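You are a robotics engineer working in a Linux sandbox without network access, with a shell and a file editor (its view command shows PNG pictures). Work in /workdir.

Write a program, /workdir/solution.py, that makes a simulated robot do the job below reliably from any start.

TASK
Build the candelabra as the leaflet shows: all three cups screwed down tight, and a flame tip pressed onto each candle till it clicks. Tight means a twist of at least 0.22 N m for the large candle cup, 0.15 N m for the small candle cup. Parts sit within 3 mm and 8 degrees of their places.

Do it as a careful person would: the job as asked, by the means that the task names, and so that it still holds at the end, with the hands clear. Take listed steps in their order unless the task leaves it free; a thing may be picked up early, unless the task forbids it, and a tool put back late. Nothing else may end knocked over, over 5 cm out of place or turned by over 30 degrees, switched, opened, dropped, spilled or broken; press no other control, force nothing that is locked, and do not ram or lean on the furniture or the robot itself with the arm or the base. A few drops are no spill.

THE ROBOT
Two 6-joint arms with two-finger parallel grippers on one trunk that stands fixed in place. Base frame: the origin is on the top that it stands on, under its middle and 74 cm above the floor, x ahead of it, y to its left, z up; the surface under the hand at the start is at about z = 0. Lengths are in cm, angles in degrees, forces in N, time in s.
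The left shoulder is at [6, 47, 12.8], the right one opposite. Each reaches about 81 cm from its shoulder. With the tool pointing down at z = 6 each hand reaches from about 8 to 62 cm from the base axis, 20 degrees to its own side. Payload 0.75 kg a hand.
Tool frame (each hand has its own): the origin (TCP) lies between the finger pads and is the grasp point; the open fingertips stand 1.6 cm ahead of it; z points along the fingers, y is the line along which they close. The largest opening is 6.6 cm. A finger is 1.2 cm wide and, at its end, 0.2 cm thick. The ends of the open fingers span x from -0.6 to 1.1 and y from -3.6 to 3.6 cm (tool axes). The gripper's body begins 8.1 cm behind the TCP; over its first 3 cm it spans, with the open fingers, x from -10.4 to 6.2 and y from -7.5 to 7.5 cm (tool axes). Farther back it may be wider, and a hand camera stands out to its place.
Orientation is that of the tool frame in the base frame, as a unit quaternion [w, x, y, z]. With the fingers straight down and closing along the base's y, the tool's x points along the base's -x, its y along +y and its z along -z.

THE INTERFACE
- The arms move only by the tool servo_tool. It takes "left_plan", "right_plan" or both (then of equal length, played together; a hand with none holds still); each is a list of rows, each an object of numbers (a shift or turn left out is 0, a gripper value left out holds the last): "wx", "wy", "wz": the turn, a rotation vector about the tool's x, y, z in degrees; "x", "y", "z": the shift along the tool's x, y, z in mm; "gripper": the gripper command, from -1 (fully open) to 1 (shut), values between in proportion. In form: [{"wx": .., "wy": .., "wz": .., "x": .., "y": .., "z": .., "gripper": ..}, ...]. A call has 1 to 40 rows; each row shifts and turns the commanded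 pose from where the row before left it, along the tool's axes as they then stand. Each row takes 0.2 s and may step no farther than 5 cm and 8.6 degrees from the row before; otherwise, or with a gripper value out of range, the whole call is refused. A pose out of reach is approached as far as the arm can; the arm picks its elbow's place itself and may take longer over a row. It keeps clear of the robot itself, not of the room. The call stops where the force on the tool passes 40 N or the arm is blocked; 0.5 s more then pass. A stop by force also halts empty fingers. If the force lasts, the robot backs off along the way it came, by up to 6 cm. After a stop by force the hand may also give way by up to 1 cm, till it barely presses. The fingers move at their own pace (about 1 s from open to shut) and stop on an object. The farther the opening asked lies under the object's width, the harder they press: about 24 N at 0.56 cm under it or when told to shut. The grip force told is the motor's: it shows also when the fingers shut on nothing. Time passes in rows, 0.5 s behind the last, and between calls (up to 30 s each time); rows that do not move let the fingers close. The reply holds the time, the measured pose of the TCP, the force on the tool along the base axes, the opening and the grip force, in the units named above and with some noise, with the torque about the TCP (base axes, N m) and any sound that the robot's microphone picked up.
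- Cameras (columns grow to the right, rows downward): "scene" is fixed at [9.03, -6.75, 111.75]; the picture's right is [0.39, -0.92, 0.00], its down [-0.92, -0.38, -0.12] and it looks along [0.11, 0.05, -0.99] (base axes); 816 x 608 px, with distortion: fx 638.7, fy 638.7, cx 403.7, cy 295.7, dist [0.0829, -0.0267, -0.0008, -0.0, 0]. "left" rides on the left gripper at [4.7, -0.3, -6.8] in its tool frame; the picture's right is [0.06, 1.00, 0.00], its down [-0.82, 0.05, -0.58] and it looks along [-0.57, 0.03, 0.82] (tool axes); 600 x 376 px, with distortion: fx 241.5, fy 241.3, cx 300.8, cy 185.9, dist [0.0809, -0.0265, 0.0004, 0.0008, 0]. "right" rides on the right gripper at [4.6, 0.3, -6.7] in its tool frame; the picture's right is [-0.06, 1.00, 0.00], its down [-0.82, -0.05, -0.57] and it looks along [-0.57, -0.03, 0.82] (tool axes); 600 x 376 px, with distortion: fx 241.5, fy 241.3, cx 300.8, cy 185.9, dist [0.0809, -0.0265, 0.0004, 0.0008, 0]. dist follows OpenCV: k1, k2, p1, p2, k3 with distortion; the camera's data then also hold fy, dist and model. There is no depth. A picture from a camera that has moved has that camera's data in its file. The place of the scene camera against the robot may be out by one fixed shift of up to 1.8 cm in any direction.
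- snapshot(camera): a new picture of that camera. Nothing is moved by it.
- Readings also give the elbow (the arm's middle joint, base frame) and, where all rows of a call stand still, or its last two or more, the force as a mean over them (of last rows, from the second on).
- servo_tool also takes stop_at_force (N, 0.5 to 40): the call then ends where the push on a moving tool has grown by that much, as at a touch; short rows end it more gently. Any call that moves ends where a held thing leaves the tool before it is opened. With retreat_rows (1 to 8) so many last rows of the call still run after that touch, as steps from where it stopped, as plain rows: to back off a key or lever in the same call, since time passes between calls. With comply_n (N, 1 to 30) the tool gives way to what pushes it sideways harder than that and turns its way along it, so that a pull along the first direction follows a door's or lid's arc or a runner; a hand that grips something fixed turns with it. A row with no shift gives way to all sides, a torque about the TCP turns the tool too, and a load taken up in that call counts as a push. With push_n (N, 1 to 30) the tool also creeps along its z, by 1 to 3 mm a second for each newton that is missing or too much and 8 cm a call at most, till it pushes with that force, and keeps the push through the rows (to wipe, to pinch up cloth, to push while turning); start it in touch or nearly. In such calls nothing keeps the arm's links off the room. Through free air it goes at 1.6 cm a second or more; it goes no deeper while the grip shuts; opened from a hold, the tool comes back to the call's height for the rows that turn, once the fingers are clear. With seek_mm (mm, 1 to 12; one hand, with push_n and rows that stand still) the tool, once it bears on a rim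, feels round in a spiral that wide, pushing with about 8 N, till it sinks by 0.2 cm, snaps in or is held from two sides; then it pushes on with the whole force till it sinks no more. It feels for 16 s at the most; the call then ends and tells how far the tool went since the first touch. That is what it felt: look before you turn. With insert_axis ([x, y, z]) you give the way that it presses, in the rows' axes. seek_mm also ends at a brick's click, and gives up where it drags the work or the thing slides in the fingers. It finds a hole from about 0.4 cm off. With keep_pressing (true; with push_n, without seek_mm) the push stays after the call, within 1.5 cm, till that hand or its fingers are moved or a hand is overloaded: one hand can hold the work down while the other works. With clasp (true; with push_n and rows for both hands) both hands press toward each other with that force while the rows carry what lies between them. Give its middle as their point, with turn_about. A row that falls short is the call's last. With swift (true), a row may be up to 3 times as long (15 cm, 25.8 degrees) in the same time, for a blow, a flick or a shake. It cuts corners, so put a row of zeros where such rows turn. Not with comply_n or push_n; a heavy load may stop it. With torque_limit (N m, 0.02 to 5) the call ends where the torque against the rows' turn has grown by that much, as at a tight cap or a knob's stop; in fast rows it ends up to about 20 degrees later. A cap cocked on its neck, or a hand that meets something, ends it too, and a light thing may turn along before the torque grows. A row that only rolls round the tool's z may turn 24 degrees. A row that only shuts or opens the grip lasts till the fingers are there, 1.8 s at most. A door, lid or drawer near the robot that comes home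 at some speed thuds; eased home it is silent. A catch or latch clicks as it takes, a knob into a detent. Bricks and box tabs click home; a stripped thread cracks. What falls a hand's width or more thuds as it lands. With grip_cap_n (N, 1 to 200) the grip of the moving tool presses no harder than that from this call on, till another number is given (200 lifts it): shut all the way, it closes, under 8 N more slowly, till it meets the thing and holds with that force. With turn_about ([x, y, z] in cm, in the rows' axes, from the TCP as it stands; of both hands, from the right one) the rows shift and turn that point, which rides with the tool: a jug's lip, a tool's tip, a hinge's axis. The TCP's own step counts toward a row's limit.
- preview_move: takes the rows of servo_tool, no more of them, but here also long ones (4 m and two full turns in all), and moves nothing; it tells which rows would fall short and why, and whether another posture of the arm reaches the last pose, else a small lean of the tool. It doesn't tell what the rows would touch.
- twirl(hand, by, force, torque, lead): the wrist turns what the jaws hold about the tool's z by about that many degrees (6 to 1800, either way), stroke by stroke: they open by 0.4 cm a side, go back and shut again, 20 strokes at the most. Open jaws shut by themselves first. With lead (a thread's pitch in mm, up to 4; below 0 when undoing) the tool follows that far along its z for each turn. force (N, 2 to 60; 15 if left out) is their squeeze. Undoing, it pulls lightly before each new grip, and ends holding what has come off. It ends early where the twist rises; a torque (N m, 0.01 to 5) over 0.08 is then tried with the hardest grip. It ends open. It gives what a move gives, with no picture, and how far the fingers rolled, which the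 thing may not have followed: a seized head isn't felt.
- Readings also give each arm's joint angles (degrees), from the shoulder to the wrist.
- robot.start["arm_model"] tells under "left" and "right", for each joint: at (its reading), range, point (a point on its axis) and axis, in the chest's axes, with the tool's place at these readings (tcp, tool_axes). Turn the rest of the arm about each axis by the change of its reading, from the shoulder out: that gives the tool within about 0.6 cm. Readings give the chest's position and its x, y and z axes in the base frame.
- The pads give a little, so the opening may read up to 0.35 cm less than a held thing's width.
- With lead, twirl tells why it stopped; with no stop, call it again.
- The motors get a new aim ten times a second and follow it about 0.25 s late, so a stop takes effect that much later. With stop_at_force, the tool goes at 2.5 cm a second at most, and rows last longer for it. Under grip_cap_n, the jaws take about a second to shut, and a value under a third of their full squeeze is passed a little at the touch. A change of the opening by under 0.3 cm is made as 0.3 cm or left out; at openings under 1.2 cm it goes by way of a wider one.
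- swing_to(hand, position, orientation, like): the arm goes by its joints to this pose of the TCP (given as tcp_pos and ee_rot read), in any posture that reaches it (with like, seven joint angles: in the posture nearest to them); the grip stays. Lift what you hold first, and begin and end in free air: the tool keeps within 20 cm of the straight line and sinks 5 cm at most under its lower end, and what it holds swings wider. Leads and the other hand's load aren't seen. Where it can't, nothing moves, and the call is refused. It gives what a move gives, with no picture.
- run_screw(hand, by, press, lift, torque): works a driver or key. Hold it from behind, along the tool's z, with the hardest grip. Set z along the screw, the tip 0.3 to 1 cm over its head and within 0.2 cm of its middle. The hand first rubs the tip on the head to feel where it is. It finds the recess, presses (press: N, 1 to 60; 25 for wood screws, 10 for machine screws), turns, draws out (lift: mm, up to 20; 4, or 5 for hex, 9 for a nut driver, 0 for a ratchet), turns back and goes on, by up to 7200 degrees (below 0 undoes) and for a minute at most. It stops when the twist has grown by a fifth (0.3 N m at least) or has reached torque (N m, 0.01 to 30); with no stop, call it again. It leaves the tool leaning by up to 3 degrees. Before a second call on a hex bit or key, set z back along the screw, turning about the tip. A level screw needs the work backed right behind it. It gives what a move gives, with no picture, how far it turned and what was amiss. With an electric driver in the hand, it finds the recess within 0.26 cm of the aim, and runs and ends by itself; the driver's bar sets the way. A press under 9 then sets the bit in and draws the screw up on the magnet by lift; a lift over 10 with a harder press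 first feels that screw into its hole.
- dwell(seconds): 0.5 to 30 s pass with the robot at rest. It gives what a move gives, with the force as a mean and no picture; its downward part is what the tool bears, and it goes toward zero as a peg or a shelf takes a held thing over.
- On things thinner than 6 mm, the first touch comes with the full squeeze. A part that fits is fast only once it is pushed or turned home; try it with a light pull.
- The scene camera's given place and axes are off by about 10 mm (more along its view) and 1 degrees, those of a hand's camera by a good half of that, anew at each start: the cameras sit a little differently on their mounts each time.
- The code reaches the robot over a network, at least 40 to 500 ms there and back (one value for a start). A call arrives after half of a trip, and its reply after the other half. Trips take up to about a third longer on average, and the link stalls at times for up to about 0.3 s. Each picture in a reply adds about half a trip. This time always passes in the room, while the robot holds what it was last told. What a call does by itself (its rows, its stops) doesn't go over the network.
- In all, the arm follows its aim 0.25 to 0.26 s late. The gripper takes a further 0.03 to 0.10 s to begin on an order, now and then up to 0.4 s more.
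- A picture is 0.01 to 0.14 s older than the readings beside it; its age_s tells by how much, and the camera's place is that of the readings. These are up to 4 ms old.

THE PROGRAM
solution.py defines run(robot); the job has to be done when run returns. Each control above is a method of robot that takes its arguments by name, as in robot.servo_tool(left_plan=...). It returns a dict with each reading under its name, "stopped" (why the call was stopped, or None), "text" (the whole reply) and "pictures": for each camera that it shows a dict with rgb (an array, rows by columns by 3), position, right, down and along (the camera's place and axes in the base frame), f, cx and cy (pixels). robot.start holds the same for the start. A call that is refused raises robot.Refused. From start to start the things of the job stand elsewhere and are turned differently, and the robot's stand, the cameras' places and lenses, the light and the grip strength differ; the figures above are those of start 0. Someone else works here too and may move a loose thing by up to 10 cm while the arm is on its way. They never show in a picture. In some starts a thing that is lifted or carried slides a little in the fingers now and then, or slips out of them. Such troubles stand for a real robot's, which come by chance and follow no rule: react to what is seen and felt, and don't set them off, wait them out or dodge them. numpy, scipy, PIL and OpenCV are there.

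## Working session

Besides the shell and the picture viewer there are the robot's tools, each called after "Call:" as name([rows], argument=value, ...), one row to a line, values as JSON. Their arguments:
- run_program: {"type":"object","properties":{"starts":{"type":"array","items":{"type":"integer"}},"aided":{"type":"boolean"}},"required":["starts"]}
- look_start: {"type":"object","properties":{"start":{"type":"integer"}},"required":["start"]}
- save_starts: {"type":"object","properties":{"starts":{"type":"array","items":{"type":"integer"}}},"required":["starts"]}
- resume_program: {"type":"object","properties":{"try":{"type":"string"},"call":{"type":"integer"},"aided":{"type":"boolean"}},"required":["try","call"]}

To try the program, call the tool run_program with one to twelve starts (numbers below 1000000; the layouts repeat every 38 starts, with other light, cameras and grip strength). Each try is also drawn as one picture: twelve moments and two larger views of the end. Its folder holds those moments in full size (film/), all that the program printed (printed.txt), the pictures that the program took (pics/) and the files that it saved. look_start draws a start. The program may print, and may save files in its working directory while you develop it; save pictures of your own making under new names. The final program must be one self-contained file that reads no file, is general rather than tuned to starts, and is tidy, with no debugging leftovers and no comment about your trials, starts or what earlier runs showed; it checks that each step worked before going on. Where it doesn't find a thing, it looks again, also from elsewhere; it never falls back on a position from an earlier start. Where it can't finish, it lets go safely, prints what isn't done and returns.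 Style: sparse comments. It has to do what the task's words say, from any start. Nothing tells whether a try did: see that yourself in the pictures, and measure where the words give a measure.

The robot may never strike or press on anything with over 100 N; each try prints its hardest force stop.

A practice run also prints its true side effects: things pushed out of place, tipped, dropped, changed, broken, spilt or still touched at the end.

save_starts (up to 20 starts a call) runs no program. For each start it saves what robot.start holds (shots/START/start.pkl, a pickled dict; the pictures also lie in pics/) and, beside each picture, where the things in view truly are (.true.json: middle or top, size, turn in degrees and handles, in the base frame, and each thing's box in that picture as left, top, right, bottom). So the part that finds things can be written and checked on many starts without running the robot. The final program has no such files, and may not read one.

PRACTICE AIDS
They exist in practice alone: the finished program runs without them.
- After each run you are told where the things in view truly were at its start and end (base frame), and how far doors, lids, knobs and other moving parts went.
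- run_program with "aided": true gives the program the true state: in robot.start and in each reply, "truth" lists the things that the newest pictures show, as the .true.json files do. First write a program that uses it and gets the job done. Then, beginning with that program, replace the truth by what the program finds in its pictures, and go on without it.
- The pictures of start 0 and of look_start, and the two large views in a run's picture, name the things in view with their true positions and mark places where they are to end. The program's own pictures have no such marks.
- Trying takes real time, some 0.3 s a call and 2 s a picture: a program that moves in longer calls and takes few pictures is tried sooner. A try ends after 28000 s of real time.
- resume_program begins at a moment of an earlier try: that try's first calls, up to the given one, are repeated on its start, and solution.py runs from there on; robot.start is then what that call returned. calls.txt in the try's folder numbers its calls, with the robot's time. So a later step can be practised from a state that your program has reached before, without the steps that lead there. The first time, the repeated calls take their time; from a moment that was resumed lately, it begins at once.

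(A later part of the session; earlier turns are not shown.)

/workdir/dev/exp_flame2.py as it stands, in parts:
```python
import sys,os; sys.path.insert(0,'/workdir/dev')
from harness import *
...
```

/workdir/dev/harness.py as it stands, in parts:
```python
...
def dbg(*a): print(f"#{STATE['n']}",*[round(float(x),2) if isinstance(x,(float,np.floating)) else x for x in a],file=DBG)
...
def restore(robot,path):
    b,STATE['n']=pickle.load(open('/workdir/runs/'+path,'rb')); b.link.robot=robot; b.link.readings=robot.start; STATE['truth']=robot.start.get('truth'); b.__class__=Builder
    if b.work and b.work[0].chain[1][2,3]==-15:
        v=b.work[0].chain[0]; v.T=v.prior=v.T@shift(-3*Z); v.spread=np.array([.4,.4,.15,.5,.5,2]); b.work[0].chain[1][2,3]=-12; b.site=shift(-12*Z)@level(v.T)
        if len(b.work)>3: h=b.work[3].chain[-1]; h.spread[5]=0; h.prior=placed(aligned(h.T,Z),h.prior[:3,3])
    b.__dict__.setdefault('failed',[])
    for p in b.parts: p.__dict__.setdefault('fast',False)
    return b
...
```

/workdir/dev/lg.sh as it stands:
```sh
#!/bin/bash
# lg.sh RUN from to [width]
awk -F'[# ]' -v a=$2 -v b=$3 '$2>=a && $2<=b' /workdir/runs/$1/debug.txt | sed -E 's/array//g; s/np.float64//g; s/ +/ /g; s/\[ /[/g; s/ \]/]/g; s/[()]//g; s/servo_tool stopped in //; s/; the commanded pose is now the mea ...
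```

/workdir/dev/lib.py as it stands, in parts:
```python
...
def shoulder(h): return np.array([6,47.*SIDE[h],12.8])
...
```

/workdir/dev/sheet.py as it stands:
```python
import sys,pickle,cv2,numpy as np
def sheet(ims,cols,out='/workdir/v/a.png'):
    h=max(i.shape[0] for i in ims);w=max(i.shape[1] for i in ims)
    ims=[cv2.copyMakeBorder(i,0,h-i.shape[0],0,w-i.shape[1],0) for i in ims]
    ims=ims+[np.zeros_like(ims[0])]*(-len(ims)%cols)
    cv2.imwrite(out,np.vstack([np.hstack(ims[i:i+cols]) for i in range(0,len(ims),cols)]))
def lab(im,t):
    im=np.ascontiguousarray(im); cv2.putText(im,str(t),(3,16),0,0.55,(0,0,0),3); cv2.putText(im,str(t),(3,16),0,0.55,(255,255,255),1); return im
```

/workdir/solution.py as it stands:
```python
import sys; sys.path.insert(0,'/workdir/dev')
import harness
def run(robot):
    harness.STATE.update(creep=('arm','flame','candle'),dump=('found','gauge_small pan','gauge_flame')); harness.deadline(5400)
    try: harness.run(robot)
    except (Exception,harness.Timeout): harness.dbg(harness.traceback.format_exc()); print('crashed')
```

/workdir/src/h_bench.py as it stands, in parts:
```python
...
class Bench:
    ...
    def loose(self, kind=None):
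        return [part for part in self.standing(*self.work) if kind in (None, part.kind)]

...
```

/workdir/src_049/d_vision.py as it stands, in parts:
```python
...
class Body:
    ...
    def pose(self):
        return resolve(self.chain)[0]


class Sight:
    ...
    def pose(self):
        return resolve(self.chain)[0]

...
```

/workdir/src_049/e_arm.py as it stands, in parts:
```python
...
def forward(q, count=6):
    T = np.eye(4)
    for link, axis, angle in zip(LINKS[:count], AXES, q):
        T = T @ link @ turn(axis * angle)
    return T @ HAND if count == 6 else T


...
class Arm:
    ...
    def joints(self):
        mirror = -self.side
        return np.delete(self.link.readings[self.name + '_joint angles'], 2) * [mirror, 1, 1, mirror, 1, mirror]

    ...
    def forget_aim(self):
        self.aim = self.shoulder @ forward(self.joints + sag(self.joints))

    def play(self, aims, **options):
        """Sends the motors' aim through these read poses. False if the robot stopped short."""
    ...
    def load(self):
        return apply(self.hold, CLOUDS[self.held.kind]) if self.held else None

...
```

```bash
cd /workdir && dev/lg.sh 049_start123 50 2000 200 | grep "STOP\|TROUBLE\|PLAN foot" | head -40; dev/lg.sh 049_start121 50 2000 200 | grep "STOP\|PLAN foot" | head -14; cat runs/045_start76/printed.txt | head -40 | cut -c1-200; head -c 1500 runs/045_start76/debug.txt
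```

```text
#86 PLAN foot [37.49 -0.47 9.85] right True cost 0.94 tilt 45.0 fall 0.0 [23. -10. 0.] [56. 14. 93. 3. 27. -5.] [55. -10. 123. 39. 36. -60.]
#108 STOP row 6 right hand: the force on the tool passed its limit at 40 N the readings are from after the stop
#108 TROUBLE the arm met something on its way | travel < <genexpr> < <genexpr> < go < set_down < prepare < attempt
#108 PLAN foot [37.56 -0.51 9.85] right aside cost 0.22 tilt 45.01 fall 0.0 [38. -2. 0.] [59. 14. 86. 3. 41. -4.] [54. 12. 95. 6. 27. -9.]
#128 PLAN foot [38.13 -0.93 9.85] right True cost 0.94 tilt 45.0 fall 0.0 [23. -10. 0.] [55. 14. 93. 4. 27. -7.] [55. -10. 123. 39. 36. -60.]
#149 STOP row 7 right hand: the force on the tool passed its limit at 40 N the readings are from after the stop
#149 TROUBLE the arm met something on its way | travel < <genexpr> < <genexpr> < go < set_down < prepare < attempt
#149 PLAN foot [38.16 -0.89 9.85] right aside cost 0.24 tilt 45.06 fall 0.0 [38. -2. 0.] [58. 14. 86. 4. 42. -5.] [54. 12. 95. 6. 26. -9.]
#170 PLAN foot [38.38 -1.19 9.85] right True cost 0.94 tilt 45.0 fall 0.0 [23. -10. 0.] [55. 14. 93. 5. 27. -8.] [55. -10. 123. 39. 36. -60.]
#191 STOP row 7 right hand: the force on the tool passed its limit at 40 N the readings are from after the stop
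#191 TROUBLE the arm met something on its way | travel < <genexpr> < <genexpr> < go < set_down < prepare < attempt
#191 PLAN foot [38.38 -1.15 9.85] right aside cost 0.22 tilt 44.82 fall 0.0 [38. -2. 0.] [58. 14. 86. 5. 41. -6.] [54. 12. 95. 6. 27. -9.]
#213 PLAN foot [38.1 -1.49 9.85] right True cost 0.86 tilt 35.0 fall 0.0 [23. -10. 0.] [55. 18. 83. 0. 43. -4.] [64. -9. 117. 7. 36. -15.]
#234 STOP row 5 right hand: the force on the tool passed its limit at 40 N the readings are from after the stop
#234 TROUBLE the arm met something on its way | travel < <genexpr> < <genexpr> < go < set_down < prepare < attempt
#234 PLAN foot [38.24 -1.46 9.85] right aside cost 0.86 tilt 33.95 fall 0.0 [38. -2. 0.] [56. 19. 80. 0. 51. -4.] [55. 18. 83. 1. 44. -4.]
#257 PLAN foot [38.1 -1.85 9.85] right True cost 0.8 tilt 35.0 fall 0.0 [23. -10. 0.] [55. 18. 84. 1. 43. -4.] [64. -9. 117. 7. 36. -15.]
#278 STOP row 5 right hand: the force on the tool passed its limit at 40 N the readings are from after the stop
#278 TROUBLE the arm met something on its way | travel < <genexpr> < <genexpr> < go < set_down < prepare < attempt
#278 PLAN foot [38.1 -1.77 9.85] right aside cost 0.86 tilt 34.12 fall 0.0 [38. -2. 0.] [57. 18. 82. 0. 51. -4.] [55. 18. 83. 1. 44. -4.]
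#301 PLAN foot [38.08 -1.75 9.85] right True cost 0.82 tilt 35.0 fall 0.0 [23. -10. 0.] [55. 18. 83. 1. 43. -4.] [64. -9. 117. 7. 36. -15.]
#322 STOP row 5 right hand: the force on the tool passed its limit at 40 N the readings are from after the stop
#322 TROUBLE the arm met something on its way | travel < <genexpr> < <genexpr> < go < set_down < prepare < attempt
#322 PLAN foot [38.09 -1.68 9.85] right aside cost 0.91 tilt 34.13 fall 0.0 [38. -2. 0.] [57. 18. 81. 1. 51. -4.] [55. 18. 82. 1. 44. -4.]
#345 PLAN foot [38.09 -1.93 9.85] right True cost 0.79 tilt 35.0 fall 0.0 [23. -10. 0.] [55. 17. 84. 1. 43. -4.] [64. -9. 117. 7. 36. -15.]
#366 STOP row 5 right hand: the force on the tool passed its limit at 40 N the readings are from after the stop
#366 TROUBLE the arm met something on its way | travel < <genexpr> < <genexpr> < go < set_down < prepare < attempt
#366 PLAN foot [38.14 -1.83 9.85] right aside cost 0.88 tilt 34.53 fall 0.0 [38. -2. 0.] [56. 17. 81. 0. 51. -4.] [55. 18. 83. 1. 44. -4.]
#389 PLAN foot [38.1 -1.98 9.85] right True cost 0.78 tilt 35.0 fall 0.0 [23. -10. 0.] [55. 17. 84. 1. 43. -4.] [64. -9. 117. 7. 36. -15.]
#410 STOP row 5 right hand: the force on the tool passed its limit at 40 N the readings are from after the stop
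#410 TROUBLE the arm met something on its way | travel < <genexpr> < <genexpr> < go < set_down < prepare < attempt
#410 PLAN foot [38.12 -1.89 9.85] right aside cost 0.86 tilt 33.98 fall 0.0 [38. -2. 0.] [57. 18. 81. 1. 51. -4.] [55. 18. 83. 1. 44. -4.]
#433 PLAN foot [38.12 -1.87 9.85] right True cost 0.8 tilt 35.0 fall 0.0 [23. -10. 0.] [55. 18. 84. 1. 43. -4.] [64. -9. 117. 7. 36. -15.]
#454 STOP row 5 right hand: the force on the tool passed its limit at 40 N the readings are from after the stop
#454 TROUBLE the arm met something on its way | travel < <genexpr> < <genexpr> < go < set_down < prepare < attempt
#454 PLAN foot [38.16 -1.65 9.85] right aside cost 0.88 tilt 34.39 fall 0.0 [38. -2. 0.] [56. 18. 82. 1. 50. -5.] [55. 18. 83. 1. 44. -4.]
#476 PLAN foot [37.87 -2.04 9.85] right True cost 0.75 tilt 35.0 fall 0.0 [23. -10. 0.] [55. 17. 84. 1. 42. -4.] [64. -9. 117. 7. 36. -15.]
#983 STOP row 8 right hand: the torque grew by the amount asked
#1401 STOP row 37 right hand: the torque grew by the amount asked
#1495 TROUBLE the fingers missed the small cup | regrip < screw < fit < attempt
#87 PLAN foot [42.71 3.54 9.85] left True cost 0.96 tilt 45.0 fall 0.0 [23. 10. 0.] [-51. 14. 91. 8. 28. -11.] [-76. -12. 124. 39. 33. -57.]
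#109 STOP row 7 left hand: the force on the tool passed its limit at 40 N the readings are from after the stop
#109 PLAN foot [42.84 3.53 9.85] left aside cost 0.32 tilt 45.16 fall 0.0 [44. 4. 0.] [-50. 15. 85. 8. 42. -8.] [-50. 15. 90. 5. 28. -8.]
#130 PLAN foot [44.47 3.37 9.85] left True cost 1.05 tilt 45.0 fall 0.0 [23. 10. 0.] [-50. 17. 88. 5. 29. -8.] [-76. -12. 124. 39. 33. -57.]
#151 STOP row 6 left hand: the force on the tool passed its limit at 40 N the readings are from after the stop
#151 PLAN foot [44.6 3.34 9.85] left aside cost 0.31 tilt 45.18 fall 0.0 [44. 4. 0.] [-48. 18. 81. 6. 42. -5.] [-50. 15. 90. 5. 28. -8.]
#158 STOP row 1 left hand: the force on the tool passed its limit at 40 N the readings are from after the stop
#158 PLAN foot [44.6 3.34 9.85] left aside cost 0.31 tilt 45.26 fall 0.0 [44. 4. 0.] [-50. 16. 87. 4. 31. -6.] [-50. 15. 90. 5. 28. -8.]
#179 PLAN foot [44.81 3.39 9.85] left True cost 1.08 tilt 45.0 fall 0.0 [23. 10. 0.] [-49. 17. 87. 5. 29. -7.] [-76. -12. 124. 39. 33. -57.]
#200 STOP row 7 left hand: the force on the tool passed its limit at 40 N the readings are from after the stop
#200 PLAN foot [44.78 3.38 9.85] left aside cost 0.32 tilt 45.1 fall 0.0 [44. 4. 0.] [-48. 18. 80. 6. 43. -5.] [-50. 15. 90. 5. 29. -8.]
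#221 PLAN foot [44.33 3.68 9.85] left True cost 1.02 tilt 45.0 fall 0.0 [23. 10. 0.] [-50. 16. 89. 5. 29. -7.] [-76. -12. 124. 39. 33. -57.]
#242 STOP row 7 left hand: the force on the tool passed its limit at 40 N the readings are from after the stop
#242 PLAN foot [44.41 3.62 9.85] left aside cost 0.34 tilt 44.9 fall 0.0 [44. 4. 0.] [-48. 17. 81. 6. 42. -5.] [-50. 15. 89. 5. 29. -7.]
#50 start [-8.8, 15.2, -16.2] [0.07, -0.14, -0.09] [36.99 -4.51 21.2 ] [-59.  28.  60.   0.  59.   3.] None [([37.0, -4.2, 13.5], -67.0, 1)]
#51 dwell [-7.6, 14.5, -15.0] [0.08, -0.15, -0.05] [36.99 -4.54 21.2 ] [-59.  28.  60.   0.  59.   3.] None [([37.0, -4.2, 13.5], -67.0, 1)]
#52 up [-10.5, 19.0, -17.8] [-0.12, -0.25, -0.12] [36.96 -4.58 22.14] [-59.  28.  58.   0.  60.   3.] None [([37.0, -4.3, 14.4], -67.0, 1)]
#53 up [-11.6, 20.2, -20.7] [-0.14, -0.27, -0.1] [36.96 -4.58 23.16] [-59.  28.  56.   0.  62.   3.] None [([36.9, -4.3, 15.4], -67.0, 1)]
#54 up [-10.8, 21.1, -20.9] [-0.12, -0.3, -0.04] [36.93 -4.55 24.27] [-59.  28.  54.   0.  65.   3.] None [([36.9, -4.2, 16.5], -67.0, 1)]
#55 up [-11.3, 21.0, -21.6] [-0.14, -0.23, -0.06] [36.97 -4.65 25.22] [-59.  29.  50.   0.  67.   3.] None [([36.9, -4.3, 17.5], -67.0, 1)]
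#56 down [3.5, -4.5, -4.6] [0.29, 0.02, -0.08] [37.08 -4.83 24.54] [-59.  29.  52.   0.  66.   3.] None [([37.0, -4.4, 16.8], -67.0, 0)]
#57 down [6.3, -11.0, -5.7] [0.25, 0.03, -0.05] [37.1  -4.85 22.87] [-59.  29.  55.   0.  63.   3.] None [([37.0, -4.4, 15.2], -67.0, 0)]
#58 down [8.0, -12.0, -5.7] [0.26, -0.01, -0.06] [37.11 -4.92 21.68] [-59.  29.  57.   0.  61.   3.] None [([37.0, -4.4, 14.0], -67.0, 1)]
#59 STOP servo_tool stopped in row 4 (left hand): the force on the tool passed its limit at 40 N (the readings are from after the stop); the commanded pose is now the measured one
#59 the arm met something on its way [-0.9, 4.1, -8.5] [0.27, -0.0
```

```bash
cd /workdir && cat > /tmp/t3.py <<'E'
import sys,re; sys.path.insert(0,'/workdir/dev')
from core import *
def jac(q):
    T=forward(q); J=np.zeros((6,6))
    for i in range(6):
        F=forward(q,i+1) if i<5 else forward(q)@inv(HAND)
        a=F[:3,:3]@AXES[i]; J[:3,i]=np.cross(a,(T[:3,3]-F[:3,3])/100); J[3:,i]=a
    return J
for l in open('/workdir/runs/045_start76/debug.txt'):
    m=re.findall(r'\[([-\d\., ]+)\]',l)
    if len(m)>=4 and 'STOP' not in l:
        F,M,p,q=[np.array(x.replace(',',' ').split(),float) for x in m[:4]]
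        if len(q)==6: print(l.split('[')[0][:22].ljust(22),q,round(norm(F)),(jac(q).T@np.r_[F,M]).round(2))
E
python3 /tmp/t3.py
```

```text
#50 start              [-59.  28.  60.   0.  59.   3.] 24 [0.08 8.35 9.37 0.2  4.7  0.16]
#51 dwell              [-59.  28.  60.   0.  59.   3.] 22 [0.52 7.73 8.69 0.33 4.37 0.13]
#52 up                 [-59.  28.  58.   0.  60.   3.] 28 [ 0.36  8.54 10.23  0.28  5.36  0.18]
#53 up                 [-59.  28.  56.   0.  62.   3.] 31 [ 0.18  9.86 11.36  0.23  5.92  0.17]
#54 up                 [-59.  28.  54.   0.  65.   3.] 32 [ 0.93  9.66 11.21  0.48  5.99  0.14]
#55 up                 [-59.  29.  50.   0.  67.   3.] 32 [ 0.62  9.84 11.12  0.32  6.13  0.12]
#56 down               [-59.  29.  52.   0.  66.   3.] 7 [ 0.33  3.67  1.44  0.24 -0.19  0.14]
#57 down               [-59.  29.  55.   0.  63.   3.] 14 [-0.21  4.91  0.82  0.05 -1.28  0.1 ]
#58 down               [-59.  29.  57.   0.  61.   3.] 16 [ 0.35  4.92  0.43  0.26 -1.58  0.13]
#59 the arm met someth [-58.  29.  60.   0.  61.   4.] 9 [0.74 5.04 4.28 0.41 1.75 0.17]
```

```bash
cd /workdir && cat > /tmp/t3.py <<'E'
import sys,re; sys.path.insert(0,'/workdir/dev')
from core import *
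def jac(q):
    T=forward(q)@inv(HAND); J=np.zeros((3,3))
    for i in range(3):
        F=forward(q,i+1); a=F[:3,:3]@AXES[i]; J[:,i]=np.cross(a,(T[:3,3]-F[:3,3])/100)
    return J
for q in ([0,29,55,0,62,0],[0,17,82,0,46,0],[0,14,86,0,41,0],[0,8,97,0,40,0],[0,-5,110,0,50,0],[0,0,75,0,60,0],[0,-15,100,0,60,0]):
    q=np.array(q,float); J=jac(q); load=J.T@[0,0,-10.5]
    print(q[1:3],load.round(1),{(a,b):np.linalg.solve(J.T,load+[0,-a*1.6,-b*1.55])[[0,2]].round().tolist() for a in (1,-1) for b in (1,-1)})
E
python3 /tmp/t3.py
cat > dev/exp_foot.py <<'E'
import sys; sys.path.insert(0,'/workdir/dev')
from harness import *
def run(robot):
    b=restore(robot,'049_start109/ck_survey.pkl'); arm=b.arms[0]; arm.forget_aim(); arm.held=b.loose('foot')[0]
    def say(w): dbg(w,arm.joints.round(1),arm.link.readings['left_force'],round(norm(arm.link.readings['left_force'])),arm.link.readings['left_wrist_torque'],arm.pose[:3,3].round(1))
    say('start'); q=arm.joints+sag(arm.joints)-[0,.8,1,0,0,0]
    for name,d in (('2-',[0,-1,0,0,1,0]),('2-3-',[0,-1,-1,0,2,0]),('2-3+',[0,-1,1,0,0,0]),('3-',[0,0,-1,0,1,0]),('2+3-',[0,1,-1,0,0,0]),('2+3+',[0,.7,.7,0,-1.4,0]),('1',[-1,0,0,0,0,0]),('2-3+',[0,-1,1,0,0,0])):
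        for rate in (.5,1.5):
            qs=[q+np.array(d)*t for t in np.arange(rate,3.01,rate)]; q=qs[-1]
            ok=arm.play([arm.shoulder@forward(x) for x in qs]); say(f'{name} {rate} {ok}')
            if not ok: q=arm.joints+sag(arm.joints)
E
cp dev/exp_foot.py solution.py
```

```text
[29. 55.] [0.  5.2 3.1] {(1, 1): [5.0, -5.0], (1, -1): [-20.0, -18.0], (-1, 1): [20.0, -3.0], (-1, -1): [-5.0, -16.0]}
[17. 82.] [0.  4.6 3.1] {(1, 1): [2.0, -6.0], (1, -1): [-13.0, -14.0], (-1, 1): [13.0, -7.0], (-1, -1): [-2.0, -15.0]}
[14. 86.] [0.  4.5 3.1] {(1, 1): [2.0, -6.0], (1, -1): [-13.0, -13.0], (-1, 1): [13.0, -8.0], (-1, -1): [-2.0, -15.0]}
[ 8. 97.] [0.  4.1 3. ] {(1, 1): [2.0, -6.0], (1, -1): [-12.0, -13.0], (-1, 1): [12.0, -8.0], (-1, -1): [-2.0, -15.0]}
[ -5. 110.] [0.  3.4 3. ] {(1, 1): [0.0, -5.0], (1, -1): [-11.0, -13.0], (-1, 1): [11.0, -8.0], (-1, -1): [-0.0, -16.0]}
[ 0. 75.] [0.  3.7 3. ] {(1, 1): [1.0, -5.0], (1, -1): [-12.0, -19.0], (-1, 1): [12.0, -2.0], (-1, -1): [-1.0, -16.0]}
[-15. 100.] [0.  2.9 3.1] {(1, 1): [-0.0, -5.0], (1, -1): [-10.0, -17.0], (-1, 1): [10.0, -4.0], (-1, -1): [0.0, -16.0]}
```

Call:
resume_program(try="049_start109", call=97)

```text
start 109: the program ran to its end; ended at 223 s after 16 calls; force stops 2, the hardest at 40 N; side effects: cd foot is still touched; cd foot does not stay where it was left; picture: runs/050_start109/film.png
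truly, at the start (base frame, cm): candelabra foot middle [39.2, 0.5, 9.9], turned 174.0 degrees; vase column middle [9.0, 18.6, 2.4], turned 156.0 degrees; column bead middle [14.6, -16.9, 1.0], turned -79.0 degrees; arm hub middle [22.0, 16.0, 1.4], turned -20.0 degrees; upper column middle [16.8, -4.4, 2.8], turned 95.0 degrees; large drip pan middle [30.2, -21.1, 2.6], turned -96.0 degrees; candle arm middle [47.7, 28.8, 0.7], turned 122.0 degrees; small drip pan middle [29.2, -29.5, 2.6], turned -96.0 degrees; candle arm middle [34.7, 39.6, 1.5], turned 132.0 degrees; small drip pan middle [31.1, -12.6, 2.6], turned -96.0 degrees; battery candle middle [26.7, -2.8, 3.4], turned -111.0 degrees; battery candle middle [42.9, -13.0, 3.4], turned -127.0 degrees; battery candle middle [42.6, -44.1, 3.4], turned 10.0 degrees; large candle cup middle [24.5, 25.9, 1.7], turned 61.0 degrees; small candle cup middle [50.1, -30.0, 1.7], turned -134.0 degrees; small candle cup middle [33.7, -46.6, 1.7], turned 158.0 degrees
truly, at the end (base frame, cm): candelabra foot middle [36.3, -0.1, 10.6], turned -177.0 degrees; vase column middle [9.0, 18.6, 2.4], turned 156.0 degrees; column bead middle [14.6, -16.9, 1.0], turned -79.0 degrees; arm hub middle [18.9, 22.9, 1.4], turned 25.0 degrees; upper column middle [16.8, -4.4, 2.8], turned 95.0 degrees; large drip pan middle [30.2, -21.1, 2.6], turned -96.0 degrees; candle arm middle [47.7, 28.8, 0.7], turned 122.0 degrees; small drip pan middle [29.2, -29.5, 2.6], turned -96.0 degrees; candle arm middle [34.7, 39.6, 1.5], turned 132.0 degrees; small drip pan middle [31.1, -12.6, 2.6], turned -96.0 degrees; battery candle middle [26.7, -2.8, 3.4], turned -111.0 degrees; battery candle middle [42.9, -13.0, 3.4], turned -127.0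 degrees; battery candle middle [42.6, -44.1, 3.4], turned 10.0 degrees; small candle cup middle [50.1, -30.0, 1.7], turned -134.0 degrees; small candle cup middle [33.7, -46.6, 1.7], turned 158.0 degrees; flame tip middle [35.7, 29.1, 3.7], turned -81.0 degrees
```

```bash
cd /workdir && cut -c1-170 runs/050_start109/debug.txt | sed -E 's/ +/ /g'
```

```text
#50 start [-52.3 16.9 80.9 -7.7 42.6 15.3] [-6.4, 9.5, -16.9] 20 [-0.12, -0.05, -0.03] [39.5 0.1 21.1]
#51 2- 0.5 True [-52.2 16.9 79.9 -7.8 45.3 15.2] [19.2, -22.7, -20.8] 36 [-0.17, -0.05, -0.03] [39.2 0.4 21.3]
#52 STOP servo_tool stopped in row 2 (left hand): the force on the tool passed its limit at 40 N (the readings are from after the stop); the commanded pose is now the mea
#52 2- 1.5 False [-52.3 17.4 80.7 -7.7 46.6 15.4] [-0.1, -1.5, -5.6] 6 [0.17, 0.15, 0.03] [38.8 0.8 19.9]
#53 2-3- 0.5 True [-52.3 16.7 79.1 -7.2 52. 15. ] [2.8, -2.8, -19.6] 20 [-0.13, -0.12, 0.07] [38.1 1.5 20.6]
#54 2-3- 1.5 True [-52.2 16.5 76.3 -7.6 58. 15.4] [18.8, -25.3, -22.4] 39 [-0.23, -0.07, 0.08] [37.4 2.1 21.7]
#55 STOP servo_tool stopped in row 3 (left hand): the force on the tool passed its limit at 40 N (the readings are from after the stop); the commanded pose is now the mea
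#55 2-3+ 0.5 False [-52.3 17.1 76.7 -7.4 58.8 15.3] [-0.8, -0.3, -8.2] 8 [-0.21, -0.08, 0.06] [37.2 2.3 20.7]
#56 2-3+ 1.5 True [-52.3 15.3 79.1 -7.4 58.3 15.5] [11.5, -15.2, -2.2] 19 [0.12, -0.1, -0.03] [36.6 3. 20.7]
#57 3- 0.5 True [-52.3 15.2 78. -7.1 61.6 15.2] [-4.3, 5.0, -18.0] 19 [-0.1, -0.03, 0.05] [36.2 3.5 21.1]
#58 3- 1.5 True [-52.3 15.2 75.1 -7. 64.7 15.1] [-4.2, 5.0, -18.0] 19 [0.02, -0.19, 0.06] [36.2 3.5 22.6]
#59 2+3- 0.5 True [-52.4 17.2 71.8 -7. 64.9 15.1] [-12.6, 14.7, -18.3] 27 [0.0, -0.14, 0.08] [36.9 2.5 22.9]
#60 2+3- 1.5 True [-52.4 20.3 68.7 -7. 65. 15.1] [-11.9, 15.0, -17.8] 26 [0.1, -0.08, 0.08] [37.8 1.3 22. ]
#61 2+3+ 0.5 True [-52.4 22.4 69.6 -7.4 61.1 15.6] [-0.1, 0.0, -5.3] 5 [0.44, 0.08, -0.03] [38.5 0.4 20.1]
#62 2+3+ 1.5 True [-52.6 23.7 70.8 -7.4 56.9 15.6] [0.2, -0.8, 0.4] 1 [0.36, 0.05, -0.07] [39. -0.5 18.6]
#63 1 0.5 True [-53.4 23.8 71. -6.6 56.6 15.5] [0.6, 6.3, 0.7] 6 [0.3, -0.12, -0.04] [38.6 -0.8 18.5]
#64 1 1.5 True [-54.3 23.7 70.9 -5.9 56.1 15.6] [5.1, 8.1, 0.8] 10 [0.3, -0.2, 0.09] [38.1 -1.4 18.7]
#65 2-3+ 0.5 True [-55. 21.8 73.4 -5.9 55.8 15.6] [14.9, -9.0, 3.1] 18 [0.22, -0.4, 0.05] [36.9 -0.9 18.9]
#66 2-3+ 1.5 True [-55.7 19.1 76.7 -5.9 55.7 15.7] [15.7, -12.1, -0.4] 20 [0.23, -0.49, 0.01] [35.6 -0.2 19.2]
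```

```bash
cd /workdir && grep -n "GRIPS\[\|gape(\|sag(" src/*.py | cut -c1-190
```

```text
src/e_arm.py:41:def sag(q):
src/e_arm.py:127:        self.aim = self.shoulder @ forward(self.joints + sag(self.joints))
src/e_arm.py:145:        q, lead = self.joints + sag(self.joints), goal + sag(goal)
src/e_arm.py:284:        return abs(self.opening - GRIPS[part.kind].width) < 0.5
src/e_arm.py:287:        grip = shift(GRIPS[self.held.kind].point)
src/i_grasp.py:22:    point, width, depth, _ = GRIPS[kind]
src/i_grasp.py:29:def gape(kind, extra=None):
src/i_grasp.py:30:    return min(WIDEST, GRIPS[kind].width + (extra or (1.4 if kind == 'arm' else 2.2)))
src/i_grasp.py:51:        self.open = Space(arm, points, gape(kind))
src/i_grasp.py:52:        self.narrow = Space(arm, points, gape(kind, 1.0))
src/i_grasp.py:53:        self.itself = Space(arm, CLOUDS[kind] + 50 * Z, gape(kind))
src/i_grasp.py:111:                skew = (min(tilt, 180 - tilt) - GRIPS[self.kind].tilt) / 25
src/j_skills.py:63:            arm.grip(gape(part.kind))
src/j_skills.py:169:        arm.grip(gape(arm.held.kind, 1.0))
src/k_fetch.py:114:        self.focus = apply(part.pose, GRIPS[part.kind].point)
src/k_fetch.py:115:        others = self.near(self.focus, GRIPS[part.kind].width / 2 + 7, part, *self.work)
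src/l_build.py:228:        arm.grip(gape(arm.held.kind, 1.4))
src/l_build.py:265:            height = GRIPS[step.kind].point[2] + 0.8 + max(0, 0.45 - turned * PITCH / 360)
src/l_build.py:334:            elif arm.held and arm.opening < max(0.3, GRIPS[arm.held.kind].width - 0.9):
```

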